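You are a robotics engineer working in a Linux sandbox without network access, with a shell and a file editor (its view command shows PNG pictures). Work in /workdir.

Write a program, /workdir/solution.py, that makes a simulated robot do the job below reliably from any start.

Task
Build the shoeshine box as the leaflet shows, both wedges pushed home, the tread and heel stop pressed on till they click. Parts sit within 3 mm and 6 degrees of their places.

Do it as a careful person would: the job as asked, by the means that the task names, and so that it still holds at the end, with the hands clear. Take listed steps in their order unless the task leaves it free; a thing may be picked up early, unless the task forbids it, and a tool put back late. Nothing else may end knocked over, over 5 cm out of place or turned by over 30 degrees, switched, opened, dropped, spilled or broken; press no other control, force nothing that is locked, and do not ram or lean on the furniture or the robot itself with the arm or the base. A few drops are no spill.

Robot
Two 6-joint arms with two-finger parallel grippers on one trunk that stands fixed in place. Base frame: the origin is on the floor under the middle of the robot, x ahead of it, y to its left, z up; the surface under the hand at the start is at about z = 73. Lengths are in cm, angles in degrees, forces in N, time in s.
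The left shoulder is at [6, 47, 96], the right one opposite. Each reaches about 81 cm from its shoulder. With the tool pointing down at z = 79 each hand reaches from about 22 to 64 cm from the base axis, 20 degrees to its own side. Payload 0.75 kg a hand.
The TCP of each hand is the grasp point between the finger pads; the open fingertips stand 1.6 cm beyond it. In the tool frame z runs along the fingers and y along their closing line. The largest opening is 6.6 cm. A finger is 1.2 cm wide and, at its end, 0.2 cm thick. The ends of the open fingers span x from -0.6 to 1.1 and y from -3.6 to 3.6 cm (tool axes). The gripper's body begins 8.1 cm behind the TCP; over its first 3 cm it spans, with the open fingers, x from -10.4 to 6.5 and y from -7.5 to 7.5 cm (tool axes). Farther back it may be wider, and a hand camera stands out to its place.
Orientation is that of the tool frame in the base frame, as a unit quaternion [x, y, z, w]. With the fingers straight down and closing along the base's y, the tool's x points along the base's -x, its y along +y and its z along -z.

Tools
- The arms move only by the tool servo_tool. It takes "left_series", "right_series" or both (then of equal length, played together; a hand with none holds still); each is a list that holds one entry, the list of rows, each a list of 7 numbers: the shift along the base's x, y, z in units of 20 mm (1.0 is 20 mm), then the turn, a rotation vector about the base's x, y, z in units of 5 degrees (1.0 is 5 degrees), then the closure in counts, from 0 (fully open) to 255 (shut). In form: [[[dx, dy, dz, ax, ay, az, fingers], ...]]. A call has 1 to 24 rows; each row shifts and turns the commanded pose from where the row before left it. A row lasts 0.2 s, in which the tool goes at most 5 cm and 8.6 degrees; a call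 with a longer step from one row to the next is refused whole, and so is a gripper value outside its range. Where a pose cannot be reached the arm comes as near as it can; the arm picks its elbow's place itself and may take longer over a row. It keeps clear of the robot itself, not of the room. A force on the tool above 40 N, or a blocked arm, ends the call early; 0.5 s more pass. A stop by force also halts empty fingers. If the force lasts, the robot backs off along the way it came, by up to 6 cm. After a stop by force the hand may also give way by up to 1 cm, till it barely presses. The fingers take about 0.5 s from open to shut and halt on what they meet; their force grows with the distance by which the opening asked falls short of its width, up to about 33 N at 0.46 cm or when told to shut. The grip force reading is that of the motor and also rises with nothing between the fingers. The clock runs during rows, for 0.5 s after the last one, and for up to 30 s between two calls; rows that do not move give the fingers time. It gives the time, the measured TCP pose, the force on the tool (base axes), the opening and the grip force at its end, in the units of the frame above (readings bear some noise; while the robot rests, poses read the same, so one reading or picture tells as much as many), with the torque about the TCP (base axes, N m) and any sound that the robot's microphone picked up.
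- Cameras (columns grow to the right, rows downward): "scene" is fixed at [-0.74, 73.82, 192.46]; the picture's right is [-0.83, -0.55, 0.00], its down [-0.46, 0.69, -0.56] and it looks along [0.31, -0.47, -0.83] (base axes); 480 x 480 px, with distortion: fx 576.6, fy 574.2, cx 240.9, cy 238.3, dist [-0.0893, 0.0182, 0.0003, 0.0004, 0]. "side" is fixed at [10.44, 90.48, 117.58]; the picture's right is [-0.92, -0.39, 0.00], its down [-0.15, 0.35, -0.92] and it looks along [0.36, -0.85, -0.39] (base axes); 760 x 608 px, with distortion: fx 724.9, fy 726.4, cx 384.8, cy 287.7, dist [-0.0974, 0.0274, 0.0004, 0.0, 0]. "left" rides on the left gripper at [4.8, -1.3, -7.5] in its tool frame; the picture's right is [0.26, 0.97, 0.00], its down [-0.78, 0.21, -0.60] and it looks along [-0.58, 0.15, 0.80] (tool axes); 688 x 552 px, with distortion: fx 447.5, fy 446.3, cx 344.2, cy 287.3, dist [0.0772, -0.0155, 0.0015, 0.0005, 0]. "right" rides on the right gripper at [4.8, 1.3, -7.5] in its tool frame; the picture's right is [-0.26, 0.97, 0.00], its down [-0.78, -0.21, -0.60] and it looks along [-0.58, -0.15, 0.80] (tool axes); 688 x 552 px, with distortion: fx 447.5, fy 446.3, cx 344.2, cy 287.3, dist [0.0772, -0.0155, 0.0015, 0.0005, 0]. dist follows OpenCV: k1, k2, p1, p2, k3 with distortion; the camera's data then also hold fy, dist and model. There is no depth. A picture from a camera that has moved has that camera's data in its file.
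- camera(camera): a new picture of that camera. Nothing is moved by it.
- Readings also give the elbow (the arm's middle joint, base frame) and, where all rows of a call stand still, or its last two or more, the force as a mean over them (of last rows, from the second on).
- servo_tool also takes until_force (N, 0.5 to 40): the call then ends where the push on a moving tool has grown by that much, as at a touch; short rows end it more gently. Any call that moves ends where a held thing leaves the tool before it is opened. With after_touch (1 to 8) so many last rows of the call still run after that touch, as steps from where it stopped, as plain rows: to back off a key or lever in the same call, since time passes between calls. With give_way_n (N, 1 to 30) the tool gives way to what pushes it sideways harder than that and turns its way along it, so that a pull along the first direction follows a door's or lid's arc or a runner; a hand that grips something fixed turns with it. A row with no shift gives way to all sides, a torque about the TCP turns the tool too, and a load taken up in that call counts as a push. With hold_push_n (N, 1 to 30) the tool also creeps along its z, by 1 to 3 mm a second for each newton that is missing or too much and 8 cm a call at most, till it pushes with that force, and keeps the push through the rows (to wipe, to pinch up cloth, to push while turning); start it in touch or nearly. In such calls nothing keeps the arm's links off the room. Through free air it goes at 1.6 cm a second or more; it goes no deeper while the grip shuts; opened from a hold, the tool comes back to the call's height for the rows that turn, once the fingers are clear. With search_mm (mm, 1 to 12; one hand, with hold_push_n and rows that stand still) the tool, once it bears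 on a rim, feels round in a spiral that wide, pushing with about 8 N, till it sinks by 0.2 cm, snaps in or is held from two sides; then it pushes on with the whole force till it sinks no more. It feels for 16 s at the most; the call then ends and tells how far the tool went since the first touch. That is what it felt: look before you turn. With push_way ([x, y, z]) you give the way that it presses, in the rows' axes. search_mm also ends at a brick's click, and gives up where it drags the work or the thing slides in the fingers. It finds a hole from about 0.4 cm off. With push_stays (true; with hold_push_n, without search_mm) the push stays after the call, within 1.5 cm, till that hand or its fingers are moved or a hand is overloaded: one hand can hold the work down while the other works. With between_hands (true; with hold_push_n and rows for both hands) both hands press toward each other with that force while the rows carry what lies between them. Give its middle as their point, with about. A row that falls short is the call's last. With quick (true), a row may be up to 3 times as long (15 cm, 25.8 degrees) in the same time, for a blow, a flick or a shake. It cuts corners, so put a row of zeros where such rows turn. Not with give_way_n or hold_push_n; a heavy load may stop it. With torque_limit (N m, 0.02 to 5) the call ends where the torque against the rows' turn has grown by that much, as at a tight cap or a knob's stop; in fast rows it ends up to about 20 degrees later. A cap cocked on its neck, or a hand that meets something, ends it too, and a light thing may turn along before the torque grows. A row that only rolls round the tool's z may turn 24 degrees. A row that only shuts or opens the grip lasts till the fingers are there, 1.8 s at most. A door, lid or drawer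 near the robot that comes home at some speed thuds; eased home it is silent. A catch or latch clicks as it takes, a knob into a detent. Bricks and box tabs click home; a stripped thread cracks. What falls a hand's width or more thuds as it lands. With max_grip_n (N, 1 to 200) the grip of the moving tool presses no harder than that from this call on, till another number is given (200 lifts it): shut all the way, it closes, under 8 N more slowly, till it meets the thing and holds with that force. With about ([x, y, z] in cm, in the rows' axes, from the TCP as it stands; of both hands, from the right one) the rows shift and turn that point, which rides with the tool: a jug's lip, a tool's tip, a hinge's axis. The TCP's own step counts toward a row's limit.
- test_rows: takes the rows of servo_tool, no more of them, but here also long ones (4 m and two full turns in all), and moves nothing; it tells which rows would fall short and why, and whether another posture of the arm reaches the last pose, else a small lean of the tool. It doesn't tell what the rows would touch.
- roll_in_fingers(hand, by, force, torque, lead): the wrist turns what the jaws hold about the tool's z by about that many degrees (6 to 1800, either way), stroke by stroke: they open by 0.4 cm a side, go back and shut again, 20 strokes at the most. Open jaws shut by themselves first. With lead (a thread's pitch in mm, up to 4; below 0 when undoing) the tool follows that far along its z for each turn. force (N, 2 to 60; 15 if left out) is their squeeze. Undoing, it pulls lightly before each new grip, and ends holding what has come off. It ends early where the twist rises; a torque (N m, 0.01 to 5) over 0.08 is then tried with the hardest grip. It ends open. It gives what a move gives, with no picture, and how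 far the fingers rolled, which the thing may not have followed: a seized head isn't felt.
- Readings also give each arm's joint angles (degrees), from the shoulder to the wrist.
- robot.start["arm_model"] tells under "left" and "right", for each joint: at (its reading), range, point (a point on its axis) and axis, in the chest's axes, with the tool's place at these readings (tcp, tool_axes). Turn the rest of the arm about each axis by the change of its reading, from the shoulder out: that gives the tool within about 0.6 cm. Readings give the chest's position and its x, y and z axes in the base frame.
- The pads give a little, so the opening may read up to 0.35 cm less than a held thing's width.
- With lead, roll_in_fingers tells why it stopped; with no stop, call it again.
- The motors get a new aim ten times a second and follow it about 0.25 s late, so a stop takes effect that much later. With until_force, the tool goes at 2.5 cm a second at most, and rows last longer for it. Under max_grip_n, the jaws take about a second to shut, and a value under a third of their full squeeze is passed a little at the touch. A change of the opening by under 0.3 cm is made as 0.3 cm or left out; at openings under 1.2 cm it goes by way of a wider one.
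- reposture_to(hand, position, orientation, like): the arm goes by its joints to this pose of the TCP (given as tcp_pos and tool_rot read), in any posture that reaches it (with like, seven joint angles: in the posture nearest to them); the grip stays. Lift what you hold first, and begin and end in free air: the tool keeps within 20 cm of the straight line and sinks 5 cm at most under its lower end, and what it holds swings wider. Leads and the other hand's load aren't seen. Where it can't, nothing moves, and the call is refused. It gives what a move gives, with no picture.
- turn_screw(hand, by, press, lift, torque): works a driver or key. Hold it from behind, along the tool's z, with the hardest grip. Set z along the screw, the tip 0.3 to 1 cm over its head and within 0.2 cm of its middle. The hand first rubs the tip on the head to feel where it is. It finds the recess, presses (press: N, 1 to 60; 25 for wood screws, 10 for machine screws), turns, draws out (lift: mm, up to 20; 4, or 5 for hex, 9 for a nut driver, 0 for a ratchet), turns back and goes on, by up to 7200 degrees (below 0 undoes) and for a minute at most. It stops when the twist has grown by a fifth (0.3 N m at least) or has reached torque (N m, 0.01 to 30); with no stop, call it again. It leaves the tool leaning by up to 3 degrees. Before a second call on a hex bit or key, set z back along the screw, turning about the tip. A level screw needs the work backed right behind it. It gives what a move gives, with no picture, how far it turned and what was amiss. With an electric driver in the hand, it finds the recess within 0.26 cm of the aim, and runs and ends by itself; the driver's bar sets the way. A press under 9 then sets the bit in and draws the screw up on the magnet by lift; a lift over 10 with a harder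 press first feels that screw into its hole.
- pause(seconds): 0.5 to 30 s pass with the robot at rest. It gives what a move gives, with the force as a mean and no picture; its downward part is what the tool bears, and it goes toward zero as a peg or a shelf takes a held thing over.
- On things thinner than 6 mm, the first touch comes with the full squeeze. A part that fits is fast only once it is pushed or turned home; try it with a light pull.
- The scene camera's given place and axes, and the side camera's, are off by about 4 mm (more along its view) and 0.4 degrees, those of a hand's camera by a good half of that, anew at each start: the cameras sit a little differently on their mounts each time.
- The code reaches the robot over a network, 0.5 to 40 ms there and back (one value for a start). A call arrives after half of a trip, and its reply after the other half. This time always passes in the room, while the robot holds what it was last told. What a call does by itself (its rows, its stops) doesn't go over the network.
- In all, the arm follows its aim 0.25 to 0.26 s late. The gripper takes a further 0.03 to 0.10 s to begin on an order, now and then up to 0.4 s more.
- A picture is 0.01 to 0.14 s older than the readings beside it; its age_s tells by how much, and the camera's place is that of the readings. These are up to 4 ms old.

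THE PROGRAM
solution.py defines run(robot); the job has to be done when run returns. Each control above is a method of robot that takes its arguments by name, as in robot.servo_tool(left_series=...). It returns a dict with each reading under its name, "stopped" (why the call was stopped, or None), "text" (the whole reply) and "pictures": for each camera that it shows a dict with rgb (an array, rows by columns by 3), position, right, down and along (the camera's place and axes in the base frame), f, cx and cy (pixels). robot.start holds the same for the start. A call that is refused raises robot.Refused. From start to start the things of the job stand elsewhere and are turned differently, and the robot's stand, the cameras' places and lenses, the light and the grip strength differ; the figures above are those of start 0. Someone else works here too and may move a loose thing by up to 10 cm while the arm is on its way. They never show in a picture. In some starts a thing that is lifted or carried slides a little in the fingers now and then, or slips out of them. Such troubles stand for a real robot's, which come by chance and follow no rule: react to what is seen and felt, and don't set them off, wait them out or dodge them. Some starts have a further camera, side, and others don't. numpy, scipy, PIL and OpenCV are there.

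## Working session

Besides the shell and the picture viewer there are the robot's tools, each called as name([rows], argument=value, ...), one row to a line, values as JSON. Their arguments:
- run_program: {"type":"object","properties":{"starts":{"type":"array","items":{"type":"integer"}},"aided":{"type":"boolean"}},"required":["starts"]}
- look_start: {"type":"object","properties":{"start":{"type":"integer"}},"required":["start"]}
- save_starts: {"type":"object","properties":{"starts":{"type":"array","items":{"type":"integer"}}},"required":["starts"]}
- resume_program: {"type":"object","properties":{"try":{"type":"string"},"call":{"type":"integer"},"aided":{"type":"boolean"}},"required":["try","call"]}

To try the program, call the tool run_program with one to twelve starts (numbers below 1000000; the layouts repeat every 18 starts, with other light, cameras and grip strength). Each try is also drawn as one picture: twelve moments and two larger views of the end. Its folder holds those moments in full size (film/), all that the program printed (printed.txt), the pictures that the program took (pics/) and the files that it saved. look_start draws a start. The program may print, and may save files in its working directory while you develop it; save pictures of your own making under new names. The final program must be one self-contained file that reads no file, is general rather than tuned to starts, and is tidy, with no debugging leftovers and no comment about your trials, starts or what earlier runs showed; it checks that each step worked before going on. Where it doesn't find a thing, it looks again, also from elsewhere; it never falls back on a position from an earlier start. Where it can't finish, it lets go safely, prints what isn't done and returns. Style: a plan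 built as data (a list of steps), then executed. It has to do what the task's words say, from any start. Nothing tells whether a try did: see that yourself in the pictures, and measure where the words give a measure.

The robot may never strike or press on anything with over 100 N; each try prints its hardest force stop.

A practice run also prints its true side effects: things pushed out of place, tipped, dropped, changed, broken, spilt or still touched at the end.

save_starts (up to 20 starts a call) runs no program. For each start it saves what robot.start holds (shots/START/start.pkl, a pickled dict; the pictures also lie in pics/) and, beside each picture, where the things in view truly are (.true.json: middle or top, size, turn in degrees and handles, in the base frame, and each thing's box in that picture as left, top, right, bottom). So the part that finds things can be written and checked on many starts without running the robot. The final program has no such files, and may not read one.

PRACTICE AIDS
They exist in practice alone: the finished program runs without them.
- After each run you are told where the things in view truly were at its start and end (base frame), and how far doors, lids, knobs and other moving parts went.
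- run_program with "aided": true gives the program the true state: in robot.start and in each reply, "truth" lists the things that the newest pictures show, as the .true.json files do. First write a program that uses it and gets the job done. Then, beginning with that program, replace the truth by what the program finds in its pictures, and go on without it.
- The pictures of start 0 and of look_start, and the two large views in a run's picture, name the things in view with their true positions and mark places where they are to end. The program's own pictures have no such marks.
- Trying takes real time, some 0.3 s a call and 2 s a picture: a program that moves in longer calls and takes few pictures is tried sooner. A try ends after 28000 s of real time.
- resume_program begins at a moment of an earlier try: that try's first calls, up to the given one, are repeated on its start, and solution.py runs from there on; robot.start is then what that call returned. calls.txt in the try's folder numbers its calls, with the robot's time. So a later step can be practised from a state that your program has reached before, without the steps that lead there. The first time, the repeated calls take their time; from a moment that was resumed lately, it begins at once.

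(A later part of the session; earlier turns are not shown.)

```bash
cd /workdir; cat src/25_finding.py src/50_workshop.py
```

```text
# ---------------------------------------------------------------- finding things anywhere on the table

CELL, MAP_CORNER, MAP_SIZE = 0.3, np.array([14.0, -70.0, TABLE - 0.15]), (230, 430, 90)
HUES = {"red": (-12, 17, 0.25, 9), "brown": (15, 43, 0.09, 0.55), "tan": (42, 67, 0.22, 0.85), "brass": (66, 95, 0.3, 9)}
SHADES = {"black": (-2.2, -0.55), "bare": (-0.55, 9)}


def cells_of(points):
    return np.round((points[..., :2] - MAP_CORNER[:2]) / CELL).astype(np.int32)


def band(value, low, high, soft):
    return np.clip(np.minimum(value - low, high - value) / soft + 0.5, 0, 1)


def whites(views):
    """The colour that the grey table has in each camera."""
    grid = np.array(list(itertools.product(range(26, 58, 2), range(-38, 50, 2), [TABLE])))
    seen = {side: np.vstack([sample(view.rgb, view.project(grid)[0])[view.shows(grid)] + 1.0
                             for view in views if view.side == side]) for side in SIDES}
    return {side: np.median(rgb / rgb[:, 1:2], 0) for side, rgb in seen.items()}


def coloured(view, colour, white):
    """How surely each pixel has a colour; for grey, the logarithm of its brightness."""
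    rgb = np.log(cv2.GaussianBlur(view.rgb.astype(np.float32), (0, 0), 1) / white.astype(np.float32) + 5)
    warm, yellow = rgb[..., 0] - rgb[..., 1], rgb[..., 1] - rgb[..., 2]
    hue, saturation, light = np.degrees(np.arctan2(yellow, warm)), np.hypot(warm, yellow), rgb[..., 1]
    if colour == "grey":
        return light
    if colour in SHADES:
        return band(saturation, -1, 0.15, 0.05) * band(light - np.percentile(light[::4, ::4], 70), *SHADES[colour], 0.15)
    low, high, pale, deep = HUES[colour]
    sure = band(hue, low, high, 6) * band(saturation, pale, deep, pale / 2.5)
    return cv2.morphologyEx(sure, cv2.MORPH_CLOSE, np.ones((17, 17))) if colour == "brass" else sure


class Atlas:
    """What many views say of one colour, laid over each other at each height above the table."""

    def __init__(self, views, colour, white, known=()):
        self.views, self.layers, self.levels = views, [], {}
        for view in views:
            rows, columns = view.rgb.shape[:2]
            downward = -view.pose[2, :3] @ np.linalg.inv(view.matrix)
            steep = downward[0] * np.arange(columns) + downward[1] * np.arange(rows)[:, None] + downward[2]
            weight = view.open_pixels * np.clip(steep - 0.2, 0, 0.5).astype(np.float32)
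            for thing in known:
                if thing.kind.colour == colour and view.project(thing.skin)[1].any():
                    shade = cv2.convexHull(view.project(thing.skin)[0].astype(np.int32))
                    cv2.fillConvexPoly(weight, shade, 0)
                    cv2.polylines(weight, [shade], True, 0, 9)
            layer = np.dstack([coloured(view, colour, white[view.side]), weight]).astype(np.float32)
            self.layers.append(cv2.undistort(layer, view.matrix, view.dist))

    def from_above(self, height):
        """Each view's value and weight as they fall on a level plane."""
        plane = np.array([(CELL, 0, MAP_CORNER[0]), (0, CELL, MAP_CORNER[1]), (0, 0, height), (0, 0, 1)])
        for view, layer in zip(self.views, self.layers):
            warped = cv2.warpPerspective(layer, view.matrix @ inverse(view.pose)[:3] @ plane, MAP_SIZE[:2],
                                         flags=cv2.INTER_LINEAR | cv2.WARP_INVERSE_MAP)
            yield warped[..., 0], warped[..., 1]

    def level(self, k):
        if k not in self.levels:
            total, weights = np.zeros((2, MAP_SIZE[1], MAP_SIZE[0]), np.float32)
            for value, weight in self.from_above(MAP_CORNER[2] + k * CELL):
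                total, weights = total + value * weight, weights + weight
            self.levels[k] = total / (weights + 0.25)
        return self.levels[k]

    def at(self, points):
        cells = np.round((points - MAP_CORNER) / CELL).astype(int).clip(0, np.subtract(MAP_SIZE, 1))
        used = np.bincount(cells[..., 2].ravel()) > 0
        stack = np.stack([self.level(k) for k in np.flatnonzero(used)])
        return stack[(np.cumsum(used) - 1)[cells[..., 2]], cells[..., 1], cells[..., 0]]


def distinct(poses, scores, half, count):
    """The best of the poses in which a box with these half sizes lies in clearly different ways."""
    axes = poses[:, :3, :3]
    marks = np.c_[poses[:, :3, 3], ((axes * half) @ np.swapaxes(axes, 1, 2)).reshape(-1, 9)]
    scores, kept = scores.copy(), []
    while len(kept) < count and np.isfinite(scores.max()):
        kept.append(scores.argmax())
        scores[np.abs(marks - marks[kept[-1]]).max(1) < 1.5] = -np.inf
    return kept


def hunt_by_colour(atlas, things, free):
    """Motions that bring the things, as one body, onto their colour, each with its score.

    The body turns about the vertical; a free one may also rise and tilt.
    """
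    random = np.random.default_rng(0)
    skin = np.vstack([thing.skin for thing in things])
    low, high = skin.min(0), skin.max(0)
    points = random.uniform(low - (1.3, 1.3, 0), high + (1.3, 1.3, 0), (6000, 3))
    depth = np.min([thing.distance(points) for thing in things], 0)
    middle = (low + high) / 2 * (1, 1, 0) + np.median(points[depth < 0, 2]) * Z
    inside, around = (points[m][:50] - middle for m in (depth < -0.15, (depth > 0.7) & (depth < 1.3)))
    size = np.linalg.norm(inside, axis=1).max()

    def scores(poses):
        return atlas.at(carry(poses, inside)).mean(-1) - 0.8 * atlas.at(carry(poses, around)).mean(-1)

    tries = []
    for height in middle[2] + np.array([0, 1.4] if free else [0]):
        level = atlas.level(round((height - MAP_CORNER[2]) / CELL))
        cells = np.argwhere(level > 0.6 * min(level.max(), 0.6))[:, ::-1]
        if len(cells):
            turns = turn(Z, random.uniform(0, 360, 8000))
            places = MAP_CORNER[:2] + CELL * random.choice(cells, 8000) - (turns @ random.choice(inside, 8000)[..., None])[:, :2, 0]
            tries.append(frame(turns, np.c_[places, np.full(8000, height)]))
    if not tries:
        return []
    poses = np.vstack(tries)
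    poses = poses[distinct(poses, scores(poses), (high - low) / 2, 16)]
    for step in np.geomspace(0.8, 0.1, 10):
        twists = random.normal(0, step, (len(poses), 60, 6)) * (1, 1, 0.5 * free, 0.7 * free / size, 0.7 * free / size, 1 / size)
        twists[:, 0] = 0
        turns = Rotation.from_rotvec(twists[..., 3:].reshape(-1, 3)).as_matrix().reshape(len(poses), -1, 3, 3)
        near = frame(turns @ poses[:, None, :3, :3], poses[:, None, :3, 3] + twists[..., :3])
        sunk = np.maximum(TABLE - carry(near, inside)[..., 2].min(-1), 0)
        poses = near[np.arange(len(poses)), (scores(near) - sunk - 0.1 * (1 - near[..., 2, 2])).argmax(1)]
    found = scores(poses)
    return [(poses[k] @ frame(place=-middle), found[k]) for k in distinct(poses, found, (high - low) / 2, 6)]


def hunt_by_outline(atlas, thing, known):
    """Motions that bring the top outline of a flat grey thing onto edges that all views agree on."""
    prism = thing.kind.prisms[0]
    total, weights = np.zeros(MAP_SIZE[1::-1] + (2,), np.float32), 0.25
    for value, weight in atlas.from_above(TABLE + prism.high):
        dx, dy = (cv2.Sobel(value, cv2.CV_32F, *order) / 8 for order in ((1, 0), (0, 1)))
        weight = cv2.erode(weight, np.ones((3, 3)))
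        total += np.dstack([dx * dx - dy * dy, 2 * dx * dy]) * (weight / (dx * dx + dy * dy + 0.03 ** 2))[..., None]
        weights = weights + weight
    total = cv2.GaussianBlur(total / weights[..., None], (0, 0), 0.8)
    for other in known:
        shade = cv2.convexHull(cells_of(other.skin))
        cv2.polylines(cv2.fillConvexPoly(total, shade, (0, 0)), [shade], True, (0, 0), 3)
    rows = prism.edges()
    rows = rows[(rows[:, 2] == prism.high) & (np.abs(rows[:, 5]) < 0.5)]
    half, poses, scores = int(thing.kind.reach / CELL) + 2, [], []
    padded = cv2.copyMakeBorder(total, half, half, half, half, cv2.BORDER_CONSTANT)
    for yaw in np.arange(0, 360, 3):
        cells = np.round(carry(at(yaw=yaw), rows[:, :3])[:, :2] / CELL).astype(int) + half
        double = 2 * (np.arctan2(rows[:, 7], rows[:, 6]) + np.radians(yaw))
        pattern = np.zeros((2 * half + 1, 2 * half + 1, 2), np.float32)
        np.add.at(pattern, (cells[:, 1], cells[:, 0]), np.c_[np.cos(double), np.sin(double)] * rows[:, 12:13])
        match = cv2.matchTemplate(padded, pattern, cv2.TM_CCORR) / rows[:, 12].sum()
        _, best, _, cell = cv2.minMaxLoc(match)
        poses.append(at(*(MAP_CORNER[:2] + CELL * np.array(cell)), TABLE, yaw))
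        scores.append(best)
    poses, scores = np.array(poses), np.array(scores)
    return [(poses[k] @ inverse(thing.pose), 2 * scores[k]) for k in distinct(poses, scores, thing.kind.half, 4)]


def nearest_views(views, things, others, count=8):
    """The views that show the things largest."""
    points = np.vstack([thing.skin[::len(thing.kind.skin) // 12 + 1] for thing in things])
    sizes = np.array([view.shows(points, others).mean() / np.linalg.norm(view.eye - points.mean(0)) for view in views])
    return [views[k] for k in np.argsort(-sizes)[:count] if sizes[k] > 0]


def footing(thing, others):
    """How far a thing floats over the table and the other things; below zero, how far it sinks into them."""
    skin = thing.skin
    return min([skin[:, 2].min() - TABLE] + [other.distance(skin).min() for other in others])


def tried(views, things, known, lift, tilt, free):
    """Fits a guess to the edges in the views, and says how believable it is then."""
    shaped = [thing for thing in things if thing.kind.colour]
    views, before = [copy.copy(view) for view in nearest_views(views, shaped, known)], shaped[0].pose
    if len(views) < 2:
        return 0.0
    swing = min(25 / shaped[0].kind.reach, 8)
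    for scale in (1, 0.4):
        group = Group(shaped, lying(0.3, swing, lift, tilt * swing) * scale)
        fit(views, [group], known + things, 12, view_spread=0.7, most=70)
    for thing in things[len(shaped):]:
        thing.pose = shaped[0].pose @ inverse(before) @ thing.pose
    shown = np.mean([len(nearest_views(views, [thing], known)) > 1 for thing in shaped])
    return group.support * shown - (0.5 * max(abs(footing(things[0], known)) - 0.15, 0) if free else 0)


def guesses(body, motion, middle, known, free):
    """Poses worth a try for a body that was roughly found, each with how free it is to rise and to tilt."""
    level = at(*carry(motion, middle)[:2], yaw=heading(motion)) @ at(*-middle[:2])
    for flip in (frame(), at(*middle[:2], yaw=180) @ at(*-middle[:2])):
        yield level @ flip, 0.15, 0.05
        if free:
            lift = next(z for z in np.arange(0, 30, 0.1) if footing(
                Thing(body[0].kind, at(z=z) @ level @ flip @ body[0].pose), known) > -0.05)
            if lift > 0.4:
                yield at(z=lift) @ level @ flip, 0.15, 0.05
            yield motion @ flip, 0.25, 1.0


def find(views, white, bodies, known, free=False, hint=None):
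    """Finds one of the bodies (lists of things, the likeliest first) and returns it where it is, or None.

    A hint is the body where it was last seen.
    """
    kind, best, most = bodies[0][0].kind, None, 0.45
    if hint:
        things = [copy.copy(thing) for thing in hint]
        belief = tried(views, things, known, 0.1, 0.3 if free else 0.05, free)
        note("   hint", kind.name, belief, things[0].middle - hint[0].middle)
        if belief > (0.8 if kind.reach < 4 else 0.62):
            return things
        if belief > most:
            best, most = things, belief
    atlas, options = Atlas(views, kind.colour, white, known if kind.colour != "grey" else ()), []
    middles = [np.mean([thing.middle for thing in body if thing.kind.colour == kind.colour], 0) for body in bodies]
    for rank, body in enumerate(bodies):
        alike = [thing for thing in body if thing.kind.colour == kind.colour]
        found = hunt_by_outline(atlas, body[0], known) if kind.colour == "grey" else hunt_by_colour(atlas, alike, free)
        options += [(score, carry(motion, middles[rank]), rank, motion) for motion, score in found if score > 0.15]
    options.sort(key=lambda option: -option[0])
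    for tries in range(6):
        if not options or (tries and most > 0.64):
            break
        top, place = options[0][:2]
        here = {option[2]: option[3] for option in options[::-1]
                if np.linalg.norm((option[1] - place)[:2]) < 1.5 and option[0] > 0.7 * top}
        options = [option for option in options if np.linalg.norm((option[1] - place)[:2]) >= 1.5]
        for rank in sorted(here):
            for motion, lift, tilt in guesses(bodies[rank], here[rank], middles[rank], known, free) if most < 0.85 else ():
                things = [replace(thing, pose=motion @ thing.pose) for thing in bodies[rank]]
                belief = tried(views, things, known, lift, tilt, free) - 0.03 * (rank > 0) - 0.03 * tilt
                if belief > most:
                    best, most = things, belief
    note("   found", kind.name, most, best and best[0].middle, best and best[0].pose[2, :3])
    return best


def lying_ways(kind):
    return [[Thing(kind, kind.resting(rest))] for rest in kind.rests]


def table_plan(things, usable=None):
    """A function that tells how far points lie, seen from above, from the things and from what is not usable."""
    free = np.ones(MAP_SIZE[1::-1], np.uint8) if usable is None else usable.copy()
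    for thing in things:
        cv2.fillConvexPoly(free, cv2.convexHull(cells_of(thing.skin)), 0)
    gaps = (cv2.distanceTransform(free, cv2.DIST_L2, 5) - cv2.distanceTransform(1 - free, cv2.DIST_L2, 5)) * CELL

    def gap(points):
        cells = cells_of(points).clip(0, np.subtract(MAP_SIZE[:2], 1))
        return gaps[cells[..., 1], cells[..., 0]]

    return gap


class Surroundings:
    """Which part of the table top is there for the work, and the room taken by whatever else stands about."""

    CORNER, SIZE = np.array([0, -90, TABLE]), (110, 180, 50)

    def __init__(self, views, pairs, things, white):
        kit = np.vstack([thing.skin for thing in things])
        bare, nearest = Atlas(views, "bare", white).level(0), cells_of(kit)[:, 0].min()
        right, left = cells_of(np.array([(0, -25), (0, 30)]))[:, 1]
        edge = np.flatnonzero(np.r_[0, np.percentile(bare[right:left, :nearest], 65, axis=0)] < 0.5)[-1]
        end = np.flatnonzero(np.r_[0, np.percentile(bare[:right, edge + 8:edge + 80], 65, axis=1)] < 0.5)[-1]
        self.edge = MAP_CORNER[0] + edge * CELL
        rim = cv2.convexHull(cells_of(np.vstack([kit, kit * Y + self.edge * X])))
        self.top = cv2.fillConvexPoly(np.zeros(MAP_SIZE[1::-1], np.uint8), rim, 1)
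        inside = table_plan([], self.top)
        self.top = cv2.dilate(self.top, np.ones((9, 9)))
        self.top[:end + 1] = self.top[:, :edge] = 0

        points, miss, sine = meetings(np.array([view.pose for view in views]), pairs)
        points = points[(np.abs(miss) < 0.003) & (sine > 0.12) & (points[:, 2] > TABLE + 1) & (points[:, 0] > 22)]
        points = points[cKDTree(points).query_ball_point(points, 0.5, return_length=True) > 2]
        points = points[(np.min([thing.distance(points) for thing in things], 0) > 1.5) & (inside(points) < 5)]
        grid = np.stack(np.meshgrid(*map(np.arange, self.SIZE[:2]), indexing="ij"), -1)
        height = np.minimum(0.9 * (-inside(grid + self.CORNER[:2]) - 7), 12)
        height[:19] = -1
        cells = np.round(points - self.CORNER).astype(int)
        cells = cells[((cells >= 0) & (cells < self.SIZE)).all(1)]
        np.maximum.at(height, (cells[:, 0], cells[:, 1]), cells[:, 2])
        self.field = (distance_transform_edt(np.arange(self.SIZE[2]) > height[..., None]) - 1.5).astype(np.float32)

    def distance(self, points):
        cells = np.round(points - self.CORNER).astype(int).clip(0, np.subtract(self.SIZE, 1))
        return self.field[cells[..., 0], cells[..., 1], cells[..., 2]]


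# ---------------------------------------------------------------- hands and eyes together

SURVEY = np.array([
    (-25, 5, 95, 10, 110, -30), (25, -15, 120, -45, 65, -105), (45, 0, 115, -60, 65, -110), (60, 5, 100, -45, 45, -110),
    (45, 10, 85, -25, 65, -130), (55, 30, 55, -30, 75, -125), (10, 5, 90, 10, 110, 0), (55, 35, 50, 20, 105, 50),
    (35, 30, 50, 30, 90, 100), (0, -30, 125, 35, 80, 75), (0, 0, 100, 40, 65, 70)], float)
LIFT, ABOVE_ALL = 4.5, 107.0
FLAT_KINDS = (FLOOR, BRIDGE, TRAY, FOOTREST)
SMALL_KINDS = (WEDGE, PILLAR, HEEL, TREAD)
PART_KINDS = (BRIDGE, FOOTREST, SIDE, DIVIDER, END, *SMALL_KINDS)
SQUASH = {TREAD: 1.5, PILLAR: 0.75}


class Workshop:
    """The robot with what it knows of the table, and its basic skills."""

    def __init__(self, robot):
        self.rig, self.scene = Rig(robot), Scene()
        self.arms = list(self.rig.arms.values())
        self.lens, self.white, self.site, self.reserved = {}, None, None, []

    @property
    def box(self):
        return [thing for thing in self.scene.things if thing.seat is not None]

    def built(self, *kinds):
        return [thing for thing in self.box if thing.kind in kinds]

    def loose(self, *kinds):
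        return [thing for thing in self.scene.of(*(kinds or PART_KINDS)) if thing.seat is None]

    def needed(self, kind):
        if not self.loose(kind):
            raise Trouble(f"the {kind.name} is not found")
        return self.loose(kind)

    def go(self, arm, goal, dwell=0, elbow_room=1.5):
        """Goes to joint angles if there is a free way, and says whether there was one."""
        other = self.rig.other(arm)
        free = np.isfinite(goal).all() and ball_gap(bulk(arm, goal), bulk(other, other.q)) > elbow_room
        path = route(self.scene, arm, goal, other) if free else None
        if path is not None:
            self.rig.follow(arm, path, dwell)
            if arm.adrift:
                self.rig.anchor(arm)
        return path is not None

    def move(self, arm, goal, elbow_room):
        """Goes to joint angles, after sending the other arm away if that is near or in the way, and free to go."""
        other = self.rig.other(arm)
        free = not (other.held and other.held.seat is not None)
        if not (self.go(arm, goal, 1, elbow_room if free else 1.0) or (free and self.go(other, PARK) and self.go(arm, goal, 1))):
            raise Trouble(f"the {arm.side} arm finds no way")

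    def travel(self, arm, tool, elbow_room=7.0):
        self.move(arm, arm.solve(tool), elbow_room)

    def park(self, arm):
        if np.abs(arm.q - PARK).max() > 8:
            self.move(arm, PARK, 1.0)

    def picture(self, arm):
        self.lens[arm.side] = self.rig.picture(arm)
        return self.lens[arm.side]

    def first_survey(self):
        """Looks over the table from high up, calibrates the arms on what is seen, and finds the kit."""
        rig, views = self.rig, []
        for arm in self.arms:
            rig.slide(arm, frame(arm.tool[:3, :3], (*arm.tool[:2, 3], ABOVE_ALL)), 2)
            rig.follow(arm, stepped(arm, [arm.q, PARK]))
            rig.anchor(arm)
        for arm in self.arms:
            for q in SURVEY:
                rig.follow(arm, stepped(arm, [arm.q, q]), dwell=2)
                views.append(self.picture(arm))
            rig.follow(arm, stepped(arm, [arm.q, PARK]))
        self.understand(views)

    def understand(self, views):
        calibration, pairs = self.rig.calibration, matched_spots(views)
        calibration.update(calibrate_by_texture(views, pairs))
        for view in views:
            view.calibrate(calibration)
        self.white, known = whites(views), []
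        for body in [stocked_rack(), *(lying_ways(kind)[0] for kind in FLAT_KINDS)]:
            for thing, level in zip(find(views, self.white, [body], known) or [], body):
                known.append(Thing(thing.kind, at(*thing.pose[:2, 3], level.pose[2, 3], heading(thing.pose))))
        if len(known) < 8:
            raise Trouble("the kit is not found")
        for width in (12, 6):
            groups = [Group([thing], lying(0.25, 1.0, 0.02, 0.05)) for thing in known if thing.kind.colour]
            fit(views, groups, known, width, width / 12, calibration, most=80)
            for view in views:
                view.calibrate(calibration)
        self.scene.things = known
        self.find_missing(views, [])
        self.scene.surroundings = Surroundings(views, pairs, self.scene.things, self.white)

    def find_missing(self, views, hints):
        for kind in dict.fromkeys(FLAT_KINDS + PART_KINDS):
            old = [[thing] for thing in hints if thing.kind is kind]
            for _ in range(kind.count - len(self.scene.of(kind))):
                self.scene.things += find(views, self.white, lying_ways(kind), self.scene.things,
                                          kind in PART_KINDS, old.pop() if old else None) or []

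    def take_stock(self):
        """Looks over the whole table again with the hands that are free, and finds everything anew."""
        views = []
        for arm in self.arms:
            if arm.held and arm.slipped:
                arm.held = None
            self.park(arm)
        for arm in self.arms:
            if not arm.held:
                self.rig.grip(arm, WIDEST)
                views += [self.picture(arm) for q in SURVEY if self.go(arm, q, 2)]
                self.park(arm)
        held, rack = [arm.held for arm in self.arms if arm.held], self.scene.of(RACK)
        stocked = [thing for thing in self.loose(SIDE, DIVIDER, END) if thing not in held and thing.pose[2, 2] > 0.98
                   and any(r.distance(thing.middle[None] * (1, 1, 0) + TABLE * Z) < 0.1 for r in rack)]
        hints = self.scene.but(*held, *self.box, *rack)
        bodies, self.scene.things = [self.box, stocked + rack], held
        for body in filter(None, bodies):
            found = find(views, self.white, [body], self.scene.things, hint=body) if body[0].kind.colour else None
            groups = [Group([thing], lying(0.08, 0.5, 0.06, 0.4)) for thing in found or [] if thing.kind.colour]
            if groups:
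                fit([copy.copy(view) for view in views], groups, self.scene.things + found, 6, 0.7, most=80)
            gone = [group.things[0] for group in groups if group.support < 0.4 and group.seen > 60]
            note("   stock", [(g.things[0].kind.name, round(g.support, 2), int(g.seen)) for g in groups])
            self.scene.things += [thing for thing in found or (rack if body[-1] in rack else []) if thing not in gone]
        self.find_missing(views, hints)

    def look(self, arm, targets, point, count, views=(), distances=(18, 24, 30)):
        """Adds pictures from those places that tell most about the targets near a point."""
        other, views = self.rig.other(arm), list(views)
        self.rig.grip(arm, WIDEST)
        postures, costs = vantages(self.scene, arm, other, point, distances)
        some = np.random.default_rng(int(self.rig.reply["clock"])).permutation(len(costs))[:45]
        postures, costs = postures[some], costs[some]

        def told(view):
            return np.array([telling(view, thing, self.scene.things, point) for thing in targets])

        gains = np.array([told(self.lens[arm.side].imagined(
            {arm.side: (q, WIDEST), other.side: (other.q, other.opening)}, self.rig.calibration)) for q in postures])
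        known, wanted = np.eye(6) * 25 + sum(map(told, views)), len(views) + count
        for _ in range(min(len(costs), count + 4)):
            doubts = np.trace(np.linalg.inv(known + gains), axis1=-1, axis2=-2)
            best = np.argmin(np.log(doubts).mean(1) + 0.12 * costs)
            costs[best] = np.inf
            if self.go(arm, postures[best], 2):
                views.append(self.picture(arm))
                known = known + gains[best]
            if len(views) == wanted:
                break
        return views

    def inspect(self, thing, slack=1.5, arm=None):
        """Looks closely at a loose thing, which may be off by the slack, and learns exactly how it lies."""
        arm = arm or min((a for a in self.arms if not a.held), key=lambda a: np.linalg.norm(a.linkage.shoulder - thing.middle))
        other = self.rig.other(arm)
        if np.linalg.norm(other.tool[:3, 3] - thing.middle) < 32:
            self.park(other)
        views = self.look(arm, [thing], thing.middle, 3, distances=(18, 24, 30) if slack < 2 else (26, 32, 38))
        found = len(views) > 1 and find(views, self.white, lying_ways(thing.kind), self.scene.but(thing),
                                        thing.kind is not FLOOR and thing.pose[2, 2] * thing.kind.half[2] < 3, [thing])
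        if not found or np.linalg.norm(found[0].middle - thing.middle) > slack:
            raise Trouble(f"the {thing.kind.name} is not where it was")
        thing.pose = min(found[0].pose @ thing.kind.twins, key=lambda pose: apart(pose, thing.pose)[1])

    def measure(self, views, groups, width=12):
        """Fits the groups to the views. What is held is taken to ride with its hand from view to view."""
        for view in views:
            view.calibrate(self.rig.calibration)
            view.drift = {arm.held: view.arms[arm.side].tool @ inverse(arm.tool) for arm in self.arms if arm.held}
        before = [group.things[0].pose for group in groups]
        fit(views, groups, self.scene.things, width)
        for arm in self.arms:
            if arm.held:
                arm.grasp = inverse(arm.tool) @ arm.held.pose
        note("  fit", len(views), *["| %s %d %d %.2f %s" % (g.things[0].kind.name, len(g.things), g.seen, g.support, twist_to(p, g.things[0].pose)) for g, p in zip(groups, before)])

    def in_hand(self, arm, shift=0.2, swing=2.5):
        """How a held part may sit otherwise than thought: least along the jaws, and swung most about them."""
        short = np.clip(5 / arm.held.kind.reach, 0.7, 1.6)
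        return Group([arm.held], spread(arm.tool, (shift, 0.05, shift), short * swing * np.array([0.5, 1, 0.5])),
                     carry(arm.tool, PAD))

    def reach_for(self, arm, thing, grasp):
        """Closes the fingers on a thing, after a last look from just above it."""
        rig, before = self.rig, thing.pose
        self.travel(arm, backed(thing.pose @ grasp.pose))
        group = Group([thing], lying(0.08, 3 / thing.kind.reach, 0.06, 2 / thing.kind.reach))
        self.measure([self.picture(arm)], [group])
        if group.support < 0.3 and group.seen > 15:
            thing.pose = before
            raise Trouble(f"the {thing.kind.name} is not where it was")
        rig.grip(arm, grasp.opening)
        goal = thing.pose @ grasp.pose
        rig.settle(arm, backed(goal, 2.8), within=(0.12, 0.12, 0.3))
        rig.settle(arm, backed(goal, 0.5), within=(0.12, 0.12, 0.2), step=0.7, tries=3)
        rig.settle(arm, goal, within=(0.15, 0.15, 0.1), step=0.4, tries=2)
        note("  at grasp", twist_to(goal, arm.tool))
        rig.grip(arm, 0)
        note("  closed", arm.opening, grasp.width, twist_to(goal, arm.tool))
        arm.grip, arm.squeezed = grasp, arm.opening
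        if not -SQUASH.get(thing.kind, 0.45) < arm.opening - grasp.width < 0.25:
            self.let_go(arm)
            raise Trouble(f"the fingers missed the {thing.kind.name}")
        miss = inverse(arm.tool) @ goal
        squared = frame(spin(spin_of(miss[:3, :3]) * Y), miss[:3, 3] * (1, 0, 1))
        arm.held, arm.grasp = thing, squared @ inverse(grasp.pose)

    def take(self, arm, thing, grasp):
        self.reach_for(arm, thing, grasp)
        self.rig.slide(arm, shifted(arm.tool, 1.0 * Z), 0.35)
        self.rig.slide(arm, shifted(arm.tool, (LIFT - 1) * Z), 0.8)
        self.check_grip(arm)

    def check_grip(self, arm):
        if arm.slipped:
            raise Trouble(f"the {arm.held.kind.name} slipped out of the {arm.side} hand")

    def let_go(self, arm):
        arm.held = None
        self.rig.grip(arm, arm.grip.opening)
        self.rig.slide(arm, backed(arm.tool), 0.8)

    def set_down(self, arm, pose):
        part = arm.held
        self.travel(arm, shifted(pose, 3 * Z) @ inverse(arm.grasp))
        self.check_grip(arm)
        self.measure([self.picture(arm)], [self.in_hand(arm, 0.1, 2)])
        goal = pose @ inverse(arm.grasp)
        self.rig.settle(arm, shifted(goal, 0.6 * Z), within=(0.2, 0.2, 0.15))
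        self.rig.slide(arm, shifted(goal, -0.05 * Z), 0.25)
        part.pose = pose
        self.let_go(arm)
```

```bash
cd /workdir; cat src/40_planning.py src/55_making_room.py
```

```text
# ---------------------------------------------------------------- ways to hold the parts

PAD = np.array([0.22, 0.0, 0.8])
TIP_CORNERS = np.array([(-0.35, 0, TIP), (0.8, 0, TIP)])
LEANS = np.arange(-60, 61, 7.5)


@dataclass
class Grasp:
    pose: np.ndarray
    width: float
    opening: float
    cost: float


def pointing(way, closing, pad, lowest=None):
    """The tool pose with its pads' middle at a point, or raised from there till its fingertips end at a height."""
    way = unit(way - (way @ closing) * closing)
    pose = frame(np.c_[np.cross(closing, way), closing, way], pad)
    pose[:3, 3] -= pose[:3, :3] @ PAD
    if lowest is not None:
        pose[2, 3] += lowest - carry(pose, TIP_CORNERS)[:, 2].min()
    return pose


def grasps(closing, width, pads, lowest=None, leans=LEANS, gap=0.8, cost=0.0):
    """Grasps across one width at each pad point (x, y, z, cost), with every lean and both ways round."""
    return [Grasp(pointing(turn(closing, lean) @ -Z, sign * closing, pad[:3], lowest), width,
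                  min(width + 2 * gap, WIDEST), cost + pad[3])
            for pad in pads for lean in leans for sign in (1, -1)]


def spaced(offsets, height, cost_per_cm):
    return [(x, 0, height, abs(x) * cost_per_cm) for x in offsets]


def nipping(closing, width, middle, depth, cost=0.0):
    """Grasps from all round that end with the fingertips a little beyond a point."""
    choices = grasps(closing, width, [(*middle, 0)], leans=np.arange(-180, 180, 7.5), cost=cost)
    return [Grasp(g.pose @ at(z=PAD[2] - TIP + depth), g.width, g.opening, g.cost) for g in choices]


GRASPS = {
    END: grasps(X, 3.0, [(0, 0, 15.6, 0)]) + grasps(Y, 1.2, [(0, 0, 14.4, 0), (0, 0, 11.5, 0.5)]),
    SIDE: grasps(Y, 0.9, spaced((0, -1.5, 1.5, -6.5, 6.5), 5.4, 0.4))
    + grasps(Y, 0.9, spaced((0, -6.5, 6.5), 6.15, 0.4), gap=0.45, cost=2),
    DIVIDER: grasps(Y, 0.9, spaced((0, -2, 2, -3.5, 3.5), 5.4, 0.3)),
    BRIDGE: grasps(Y, 5.5, spaced((0, -1.5, 1.5, -3, 3), 0, 1), lowest=0.3),
    WEDGE: grasps(Y, 1.0, [(-2.3, 0, 0, 0), (-0.8, 0, 0, 0)], lowest=0.2)
    + grasps(X, 5.6, [(0, 0, 0, 0)], lowest=0.15, leans=LEANS[4:-4], cost=4)
    + nipping(X, 5.6, (0, 0, 0.4), 0.0, 12),
    PILLAR: nipping(Y, 3.0, (0, 0, 2.2), 0.9) + nipping(Y, 3.0, (0, 0, 2.9), 0.7, 1),
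    FOOTREST: grasps(Y, 4.0, [(-1.0, 0, 0, 0)], lowest=0.18),
    TREAD: grasps(Y, 4.4, [(0, 0, 0, 0)], lowest=0.1) + grasps(Y, 4.4, [(0, 0, 0, 0)], lowest=0.3, gap=0.4, cost=3)
    + grasps(X, 6.2, [(0, 0, 0, 0)], lowest=0.1, cost=5) + nipping(X, 6.2, (0, 0, 0.35), 0.5, 12),
    HEEL: nipping(X, 4.0, (0, 0, 0.8), 0.3) + nipping(X, 4.0, (0, 0, 0.85), 0.0, 2) + nipping(Y, 1.4, (0, 0, 0.7), 0.45, 1),
}
STRIP_GRASPS = [grasp for tilt in (0, -12, 12) for grasp in grasps(
    turn(Y, tilt) @ X, 1.84, [(x, y, 0, abs(y) / 4) for x in (-13.08, 13.08) for y in (0, -2, 2)],
    0.55, LEANS[2:-2:2], 0.35, abs(tilt) / 4)]


# ---------------------------------------------------------------- room to move

PARK = np.array([-5, -25, 110, 0, 90, 0.0])
EASY_LOW, EASY_HIGH = np.array([-100, -50, 58, -90, 35, -150]), np.array([100, 45, 130, 90, 105, 150])
HARD_LOW, HARD_HIGH = np.array([-120, -75, 30, -150, 14, -168]), np.array([120, 64, 152, 150, 119, 168])
FAR = 4.0
LOW_SPOTS = np.array([(-0.35, 0, TIP, 0.04), (0.8, 0, TIP, 0.04), (5.5, 0, -8.0, 1.85), (-9.6, 0, -11.2, 3.25)])
POKES = np.array([turn(Z, a) @ turn(Y, 180 - lean) @ turn(Z, roll)
                  for lean in (0, 15, 30, 45) for a in range(0, 360, 20 if lean else 360) for roll in range(0, 360, 20)])


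def strain(q):
    """How near joint angles come to the arm's limits: 0 when easy, endless when beyond them."""
    over = np.maximum((EASY_LOW - q) / (EASY_LOW - HARD_LOW), (q - EASY_HIGH) / (HARD_HIGH - EASY_HIGH)).clip(0)
    return np.where((over <= 1).all(-1), 4 * (over ** 2).sum(-1), np.inf)


def placed(poses, balls):
    centres = carry(poses, balls[..., :3])
    return np.concatenate([centres, np.broadcast_to(balls[..., 3:], centres.shape[:-1] + (1,))], -1)


def specks(points):
    return np.c_[points, np.zeros(len(points))]


def ball_gap(balls, others):
    gaps = np.linalg.norm(balls[..., None, :3] - others[:, :3], axis=-1) - balls[..., None, 3] - others[:, 3]
    return gaps.min((-1, -2))


class Scene:
    """The things that have been found, and spots of whatever else stands about."""

    def __init__(self):
        self.things, self.surroundings = [], None

    def of(self, *kinds):
        return [thing for thing in self.things if thing.kind in kinds]

    def but(self, *things):
        return [thing for thing in self.things if thing not in things]

    def gaps(self, balls, things):
        """For each set of balls, the least gap to the things, the surroundings, the robot's stand and the table."""
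        centres, radii = balls[..., :3].reshape(-1, 3), balls[..., 3].ravel()
        gap = np.minimum(centres[:, 2] - radii - TABLE, FAR)
        low, high = centres.min(0) - radii.max() - FAR, centres.max(0) + radii.max() + FAR
        for thing in [STAND, *things]:
            if (thing.middle + thing.kind.reach > low).all() and (thing.middle - thing.kind.reach < high).all():
                local = carry(inverse(thing.pose), centres)
                near = (np.abs(local - thing.kind.middle) - thing.kind.half).max(1) - radii < gap
                gap[near] = np.minimum(gap[near], thing.kind.distance(local[near]) - radii[near])
        if self.surroundings is not None:
            gap = np.minimum(gap, self.surroundings.distance(centres) - radii)
        return gap.reshape(balls.shape[:-1]).min(-1)

    def room(self, arm, path, opening, things, load=None):
        """The gap round an arm, and round a load given as balls in the tool frame, at each of a path's postures."""
        tools = arm.linkage.forward(path)
        hand = placed(tools, hand_balls(arm.side, opening))
        parts = [hand, link_balls(arm.linkage, path)] + ([] if load is None else [placed(tools, load)])
        base = np.array([np.r_[arm.linkage.shoulder - drop * Z, 7] for drop in (0, 7)])
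        return np.minimum(self.gaps(np.concatenate(parts, -2), things), ball_gap(hand[..., -len(HAND_BALLS):, :], base))


def bulk(arm, q):
    """Balls that take in a whole arm, with its fingers and what they hold, for keeping the arms apart."""
    extra = [(0, 0, -4.5, 5.5), (0, 0, -0.5, 4)]
    if arm.held:
        skin = carry(arm.grasp, arm.held.kind.skin)
        extra += [(*point, 2) for point in skin[np.unique(np.round(skin / 3), axis=0, return_index=True)[1]]]
    hand = np.vstack([HAND_BALLS * (1, SIDES[arm.side], 1, 1), extra])
    return np.concatenate([placed(arm.linkage.forward(q), hand), link_balls(arm.linkage, q)], -2)


def stepped(arm, stops):
    """A path that runs through joint angles in short steps."""
    pieces = []
    for start, end in zip(stops, stops[1:]):
        far = apart(*arm.linkage.forward(np.array([start, end])))[0]
        pieces.append(np.linspace(start, end, int(max(np.abs(end - start).max() / 4.5, far / 2.2)) + 2)[1:])
    return np.vstack(pieces)


def route(scene, arm, goal, other, margin=1.8):
    """A path of joint angles to the goal that keeps clear of all things and of the other arm, or None."""
    things = scene.but(arm.held, other.held)
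    load = specks(carry(arm.grasp, arm.held.kind.skin)) if arm.held else None
    opening, obstacle = max(arm.opening, WIDEST * (1 - arm.closure / 255)), bulk(other, other.q)

    def gaps(path):
        return np.minimum(scene.room(arm, path, opening, things, load), ball_gap(bulk(arm, path), obstacle) - 1.5)

    ends = np.array([arm.q, goal])
    tools, end_gaps = arm.linkage.forward(ends), gaps(ends)

    def free(path):
        if not np.isfinite(strain(path[1:-1])).all() and np.isfinite(strain(ends)).all():
            return False
        places = arm.linkage.forward(path)[:, None, :3, 3]
        needed = np.minimum((end_gaps - 0.3 + 0.15 * np.linalg.norm(places - tools[:, :3, 3], axis=-1)).min(1), margin)
        return all((gaps(path[k::4]) >= needed[k::4]).all() for k in range(min(4, len(path))))

    def raised(k, lift, pull):
        inward = unit((arm.linkage.shoulder - tools[k, :3, 3]) * (1, 1, 0))
        return arm.solve(shifted(tools[k], lift * Z + pull * inward))

    random = np.random.default_rng(0)
    ways = [[]] + [[raised(0, a, a / 3), raised(1, b, b / 3)] for a, b in
                   ((3, 3), (7, 1), (1, 7), (7, 7), (13, 2), (2, 13), (13, 7), (7, 13), (13, 13), (20, 7), (7, 20))]
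    for _ in range(80):
        middle = ends.mean(0) + random.normal((0, -14, 0, 0, 0, 0), (14, 12, 14, 12, 12, 12))
        first, last = (raised(k, random.uniform(0, 12), random.uniform(0, 8)) for k in (0, 1))
        ways.append([first, middle, last])
    ways = [[ends[0], *way, goal] for way in ways if np.isfinite(way).all()]
    paths = (stepped(arm, way) for way in ways)
    return next((path for path in paths if free(path)), None)


def backed(tool, far=4.5):
    """Where the tool stands before it takes hold, and after it has let go."""
    return frame(place=far * unit(Z - tool[..., :3, 2])) @ tool


def hold_costs(scene, arm, choices, poses, shifts, things=None):
    """The cost of each grasp on a thing at each pose, if the hand must also pass the shifts and back away.

    Without things, only the arm's reach counts.
    """
    tools = poses[:, None] @ np.array([grasp.pose for grasp in choices])
    stops = [tools, backed(tools, 2), backed(tools), *(shifted(tools, shift) for shift in shifts)]
    q = arm.solve(np.stack(stops))
    lean, roll = np.degrees(np.arccos(np.clip(-tools[..., 2, 2], -1, 1))), np.abs(tools[..., 2, 1])
    cost = strain(q).max(0) + (lean / 40) ** 2 + np.where(roll < 0.65, 6 * roll, np.inf)
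    cost[(lean > 75) | ((tools[..., 2, :3] @ LOW_SPOTS[:, :3].T - LOW_SPOTS[:, 3]).min(-1) + tools[..., 2, 3] < TABLE)] = np.inf
    if things is not None and np.isfinite(cost).any():
        open_to = np.broadcast_to([grasp.opening for grasp in choices], cost.shape)
        kept = np.isfinite(cost)
        gap = np.min([scene.room(arm, stop[kept], open_to[kept], things) for stop in q], 0)
        cost[kept] += np.where(gap > 0.04, 12 * np.maximum(0.35 - gap, 0), np.inf)
    return cost


def best_poke(scene, arm, part, point, way, far, obstacle=None):
    """The cost and the pose with which shut fingertips best touch a part at a point, to push it far along a way."""
    corners = np.array([(x, y, 0) for x in (-0.57, 0.57) for y in (-0.2, 0.2)])
    ahead = (corners @ (way @ POKES).T).max(0)
    poses = frame(POKES, point - POKES @ (PAD[0], 0, TIP) - ahead[:, None] * way)
    starts, ends = shifted(poses, -1.2 * way), shifted(poses, far * way)
    q = arm.solve(np.stack([backed(starts), starts, ends, backed(ends)]))
    costs = strain(q).max(0) + 6 * (1 - POKES[..., 2] @ unit(0.7 * way - Z)) + np.abs(q[1] - arm.q).max(1) / 150
    order = np.argsort(costs)[:np.isfinite(costs).sum()]
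    for some in np.array_split(order, len(order) // 50 + 1) if len(order) else ():
        gap = np.minimum(scene.room(arm, q[:2, some], 0.0, scene.things), scene.room(arm, q[2:, some], 0.0, scene.but(part))).min(0)
        if obstacle is not None:
            gap = np.minimum(gap, ball_gap(bulk(arm, q[:, some]), obstacle).min(0) - 1)
        if gap.max() > 0.15:
            total = costs[some] + np.where(gap > 0.15, 12 * np.maximum(0.35 - gap, 0), np.inf)
            return total.min(), poses[some[total.argmin()]]
    return np.inf, None


def vantages(scene, arm, other, point, distances):
    """Postures, clear of all things, from which the arm's camera sees a point between and beyond its fingers."""
    grid = np.array(list(itertools.product(range(0, 360, 20), (12, 27, 43, 60, 78), distances, range(0, 360, 30))), float)
    sight = turn(Z, grid[:, 0]) @ turn(Y, 90 + grid[:, 1]) @ turn(Z, grid[:, 3])
    eye = frame(sight, point - grid[:, 2:3] * sight[..., 2])
    q = arm.solve(eye @ inverse(frame(turn(Y, -24), (4.8, 1.3 * arm.linkage.sign, -7.5))))
    cost = strain(q) + np.abs(q - arm.q).max(1) / 150
    q, cost = q.reshape(-1, 12, 6), np.nan_to_num(cost, nan=np.inf, posinf=np.inf).reshape(-1, 12)
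    order = np.argsort(cost, 1)[:, :2]
    q, cost = np.take_along_axis(q, order[..., None], 1), np.take_along_axis(cost, order, 1)
    kept = cost < 4
    if kept.any():
        kept[kept] = (scene.room(arm, q[kept], WIDEST, scene.things) > 2) & (
            ball_gap(bulk(arm, q[kept]), bulk(other, other.q)) > 3.5)
    kept[:, 1] &= ~kept[:, 0]
    return q[kept], cost[kept]


def telling(view, thing, things, pivot):
    """How much a view tells of a thing's pose about a pivot, as an information matrix."""
    points, ways, weight = outline(view, thing, things, 40)
    sight = points - view.eye
    pull = unit(np.cross(ways, sight)) * view.matrix[0, 0] / np.linalg.norm(sight, axis=1, keepdims=True)
    twists = np.c_[pull, np.cross(points - pivot, pull) / 6]
    weight = weight / (1 + (np.linalg.norm(points - pivot, axis=1) / 8) ** 2)
    return (twists.T * weight) @ twists / 4


# ---------------------------------------------------------------- moving loose parts about

EASY_ENOUGH = 16
PUT_DOWN = {HEEL: [(90, 0), (112, 2), (180, 0)], PILLAR: [(0, 0), (90, 5)], TREAD: [(0, 3)]}


def transfer_costs(shop, arm, kind, pose, shifts, things, choices=None):
    """For each grasp, the cost of holding a part in a pose, and the twin of that pose in which it is least."""
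    poses = pose @ kind.twins
    costs = hold_costs(shop.scene, arm, choices or GRASPS[kind], poses, shifts, things)
    return costs.min(0), poses[costs.argmin(0)]


@dataclass
class Transfer:
    """A way to move a part: the poses in which the grasp takes it and gives it."""
    cost: float = np.inf
    arm: Arm = None
    grasp: Grasp = None
    start: np.ndarray = None
    end: np.ndarray = None


def best_transfer(shop, part, pose, shifts, around=None):
    """The cheapest way to bring a part to a pose, with these things around."""
    kind, best = part.kind, Transfer()
    around = shop.scene.but(part) if around is None else around
    legs = ((part.pose, [LIFT * Z], around + [part]), (pose, shifts, around + [Thing(kind, pose)]))
    for arm in shop.arms:
        rough = sum(transfer_costs(shop, arm, kind, p, s, None)[0] for p, s, _ in legs) + [g.cost for g in GRASPS[kind]]
        choices = [GRASPS[kind][k] for k in np.argsort(rough)[:2400 // len(kind.twins)] if rough[k] < best.cost]
        if choices:
            (taking, starts), (giving, ends) = (transfer_costs(shop, arm, kind, *leg, choices) for leg in legs)
            costs = taking + giving + [grasp.cost for grasp in choices]
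            g = costs.argmin()
            if costs[g] < best.cost:
                best = Transfer(costs[g], arm, choices[g], starts[g], ends[g])
    return best


def pick_up(shop, part, transfer, pose):
    """Takes a part, and names its pose so that the transfer ends with it in this pose."""
    part.pose = transfer.start
    note(" grasp", transfer.arm.side, part.kind.name, transfer.cost, transfer.grasp.width, (transfer.start @ transfer.grasp.pose)[:3, 2], (transfer.end @ transfer.grasp.pose)[:3, 2], transfer.arm.solve(transfer.end @ transfer.grasp.pose))
    shop.take(transfer.arm, part, transfer.grasp)
    twin = inverse(transfer.end) @ pose
    part.pose, transfer.arm.grasp = part.pose @ twin, transfer.arm.grasp @ twin


def gap_between(things, others):
    skin = np.vstack([thing.skin for thing in things])
    return min((other.distance(skin).min() for other in others), default=np.inf)


def free_places(shop, part):
    """Poses in which a part can be put down safely and out of the way, and a cost for each."""
    kind, random, count = part.kind, np.random.default_rng(0), 12000
    others = shop.scene.but(part) + [ghost for ghost in shop.reserved if ghost.kind is not kind]
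    rolls, dislike = random.choice(PUT_DOWN.get(kind, [(0, 0)]), count).T
    rests = {roll: kind.resting(turn(X, roll)) for roll in set(rolls)}
    yaws = np.where(np.arange(count) % 2, random.uniform(0, 360, count), 90 * random.integers(0, 4, count))
    poses = at(*random.uniform((23, -50), (62, 45), (count, 2)).T, 0, yaws) @ np.array([rests[roll] for roll in rolls])
    points = carry(poses, np.vstack([kind.skin[::len(kind.skin) // 20 + 1], kind.hull[::len(kind.hull) // 24 + 1]]))
    gap, surroundings = table_plan(others)(points).min(1), shop.scene.surroundings
    kept = np.flatnonzero((gap > 1.3) & (table_plan([], surroundings.top)(points).min(1) > 0.3))[:500]
    kept = kept[surroundings.distance(points[kept]).min(1) > 1]
    stands = [Thing(kind, tray.pose @ at(-4.5, -4, 2.4, yaw)) for tray in shop.scene.of(TRAY) if kind is TREAD
              for yaw in (0, 20, 70, 90, 110, 160)]
    own = [thing.pose for thing in stands + shop.reserved if thing.kind is kind
           and gap_between([thing], [other for other in others if other.kind is not TRAY]) > 0.7]
    return (np.vstack([poses[kept], np.reshape(own, (-1, 4, 4))]),
            np.r_[dislike[kept] + 1.2 * np.maximum(4 - gap[kept], 0), np.zeros(len(own))])


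def rough_costs(shop, kind, places, leg):
    """For each place, about what it costs to move a part between there and the pose of a leg."""
    totals = [np.full(len(places), np.inf)]
    for arm in shop.arms:
        costs = transfer_costs(shop, arm, kind, *leg)[0] + [grasp.cost for grasp in GRASPS[kind]]
        kept = [g for g in np.argsort(costs)[:70] if np.isfinite(costs[g])]
        for twin in kind.twins[::len(kind.twins) // 8 + 1] if kept and len(places) else ():
            held = hold_costs(shop.scene, arm, [GRASPS[kind][g] for g in kept], places @ twin, [])
            totals.append((held + costs[kept]).min(1))
    return np.min(totals, 0)


def best_stop(shop, part, pose, shifts, then):
    """The best place to put a part down, such that it can be brought from there to a pose with things then around.

    Returns the whole cost, the transfer to that place, and the place.
    """
    kind, (places, cramped) = part.kind, free_places(shop, part)
    rough = (cramped + rough_costs(shop, kind, places, (part.pose, [LIFT * Z], shop.scene.things))
             + np.minimum(rough_costs(shop, kind, places, (pose, shifts, then)), 40))
    best = (np.inf, None, None)
    for _ in range(min(len(places), 24)):
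        k = rough.argmin()
        if not rough[k] < best[0] - 1:
            break
        first = best_transfer(shop, part, places[k], [3 * Z])
        if first.arm:
            second = best_transfer(shop, Thing(kind, places[k]), pose, shifts, then)
            best = min(best, (cramped[k] + first.cost + min(second.cost, 40), first, places[k]), key=lambda b: b[0])
        rough += 3 * (np.abs(places - places[k])[:, :3].max((1, 2)) < 1.2)
        rough[k] = np.inf
    return best


def put_away(shop, arm):
    """Sets down what an arm holds, on the best free place that it reaches with the grasp that it has."""
    part, scene = arm.held, shop.scene
    places, cramped = free_places(shop, part)
    poses, cramped = (places[:, None] @ part.kind.twins).reshape(-1, 4, 4), np.repeat(cramped, len(part.kind.twins))
    held = [replace(arm.grip, pose=inverse(arm.grasp))]
    costs = hold_costs(scene, arm, held, poses, [])[:, 0] + cramped + np.linalg.norm(poses[:, :3, 3] - part.middle, axis=1) / 10
    some = np.argsort(costs)[:100]
    costs = costs[some] + hold_costs(scene, arm, held, poses[some], [], scene.but(part))[:, 0]
    if np.isinf(costs.min(initial=np.inf)):
        raise Trouble(f"there is no place to put the {part.kind.name} down")
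    shop.set_down(arm, poses[some[costs.argmin()]])


def best_rake(shop, part):
    """The best straight push that brings a part into the open: arm, pose, shift, and the small parts in its way."""
    small = [other for other in shop.loose(*SMALL_KINDS) if other is not part and other not in lying_on(shop, part)]
    solid, firm = shop.scene.but(part, *small, *lying_on(shop, part)), table_plan([], shop.scene.surroundings.top)
    across = part.pose[:3, 1] if abs(part.pose[2, 1]) < 0.7 else part.pose[:3, 2]
    ways = [unit(across * (s, s, 0)) for s in (1, -1)] if part.kind.reach > 5 else turn(Z, np.arange(0, 360, 30)) @ X
    options, best = [], (np.inf,)
    for way, far in itertools.product(ways, (1.5, 2.2, 3, 4.5, 6, 9, 13)):
        moved = [Thing(part.kind, shifted(part.pose, way * far * k / 3)) for k in (1, 2, 3)]
        if gap_between(moved, solid) > min(0.5, gap_between([part], solid) - 0.1) and firm(moved[-1].middle) > min(2, firm(part.middle) - 0.4):
            hit = [other for other in small if gap_between(moved, [other]) < min(0.5, gap_between([part], [other]) - 0.1)]
            short = Thing(part.kind, shifted(part.pose, way * (far - 0.6)))
            after = max(taking_cost(shop, there, solid + [other for other in small if other not in hit]) for there in (short, moved[-1]))
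            options.append((after + far / 3 + 4 * len(hit), way, far, hit))
    for cost, way, far, hit in sorted(options, key=lambda option: option[0]):
        line = np.r_[part.middle[:2], part.skin[:, 2].min() + 0.6] - np.arange(part.kind.reach, 0, -0.05)[:, None] * way
        for arm in shop.arms if cost < best[0] else ():
            poke, pose = best_poke(shop.scene, arm, part, line[np.argmax(part.distance(line) < 0.1)], way, far)
            best = min(best, (cost + poke, arm, pose, way * far, hit), key=lambda option: option[0])
    return best[1:]


def rake(shop, part, arm, pose, shift):
    note(" rake", part.kind.name, arm.side, shift)
    start, riders = shifted(pose, -1.2 * unit(shift)), lying_on(shop, part)
    shop.rig.grip(arm, 0)
    shop.travel(arm, backed(start))
    shop.rig.settle(arm, start, within=(0.2, 0.2, 0.12), step=0.7)
    shop.rig.slide(arm, shifted(pose, shift), 0.3)
    shop.rig.slide(arm, shifted(pose, shift - 0.8 * unit(shift)), 0.4)
    shop.rig.slide(arm, backed(arm.tool), 0.8)
    for thing in [part, *riders]:
        thing.pose = shifted(thing.pose, shift)
    shop.inspect(part, 5)


def lying_on(shop, thing):
    return [other for other in shop.loose() if other is not thing and other.middle[2] > thing.middle[2] + 0.2
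            and gap_between([other], [thing]) < 0.3]


def taking_cost(shop, part, around):
    return min(transfer_costs(shop, arm, part.kind, part.pose, [LIFT * Z], around + [part])[0].min() for arm in shop.arms)


def hindrance(shop, part, waiting):
    """A loose neighbour that keeps the hands from a part, if there is one."""
    near = [other for other in shop.loose(*SMALL_KINDS, FOOTREST, BRIDGE)
            if other not in (part, *waiting) and gap_between([other], [part]) < 8]
    near.sort(key=lambda other: gap_between([other], [part]) + other.kind.reach / 5)
    now = min(taking_cost(shop, part, shop.scene.but(part)), 30)
    for gone in [[other] for other in near] + [near]:
        if gone and taking_cost(shop, part, shop.scene.but(part, *gone)) < now - 1:
            return gone[0]
    return None


def loosen(shop, part, waiting=()):
    """Makes one move that helps the hands to get at a part: takes a neighbour away, or rakes the part out."""
    neighbour = hindrance(shop, part, waiting)
    push = None if neighbour and neighbour.kind.reach <= part.kind.reach else best_rake(shop, part)
    if push and not push[-1]:
        rake(shop, part, *push[:-1])
    elif push or neighbour:
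        move_aside(shop, push[-1][0] if push else neighbour, (*waiting, part))
    else:
        raise Trouble(f"no hand gets at the {part.kind.name}")


def bring_within_reach(shop, part, pose, shifts, then=None, waiting=()):
    """Uncovers a part and moves it about till one grasp can bring it to a pose. Returns that transfer.

    Given the things that will stand around then, the part is only put in a good place for that.
    """
    if part in waiting:
        raise Trouble(f"the {part.kind.name} is hemmed in")
    for other in lying_on(shop, part):
        move_aside(shop, other, (*waiting, part))
    shop.inspect(part)
    for _ in range(7):
        direct = Transfer() if then else best_transfer(shop, part, pose, shifts)
        if direct.cost < EASY_ENOUGH:
            return direct
        cost, transfer, place = best_stop(shop, part, pose, shifts, then or shop.scene.but(part))
        note(" direct", direct.cost, "stop", cost, place is not None and place[:3, 3])
        if direct.cost < cost + 4:
            return direct
        if not transfer:
            loosen(shop, part, waiting)
            continue
        pick_up(shop, part, transfer, place)
        shop.set_down(transfer.arm, place)
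        shop.inspect(part, 3)
        if then:
            return None
    raise Trouble(f"no grasp takes the {part.kind.name} where it has to go")
```

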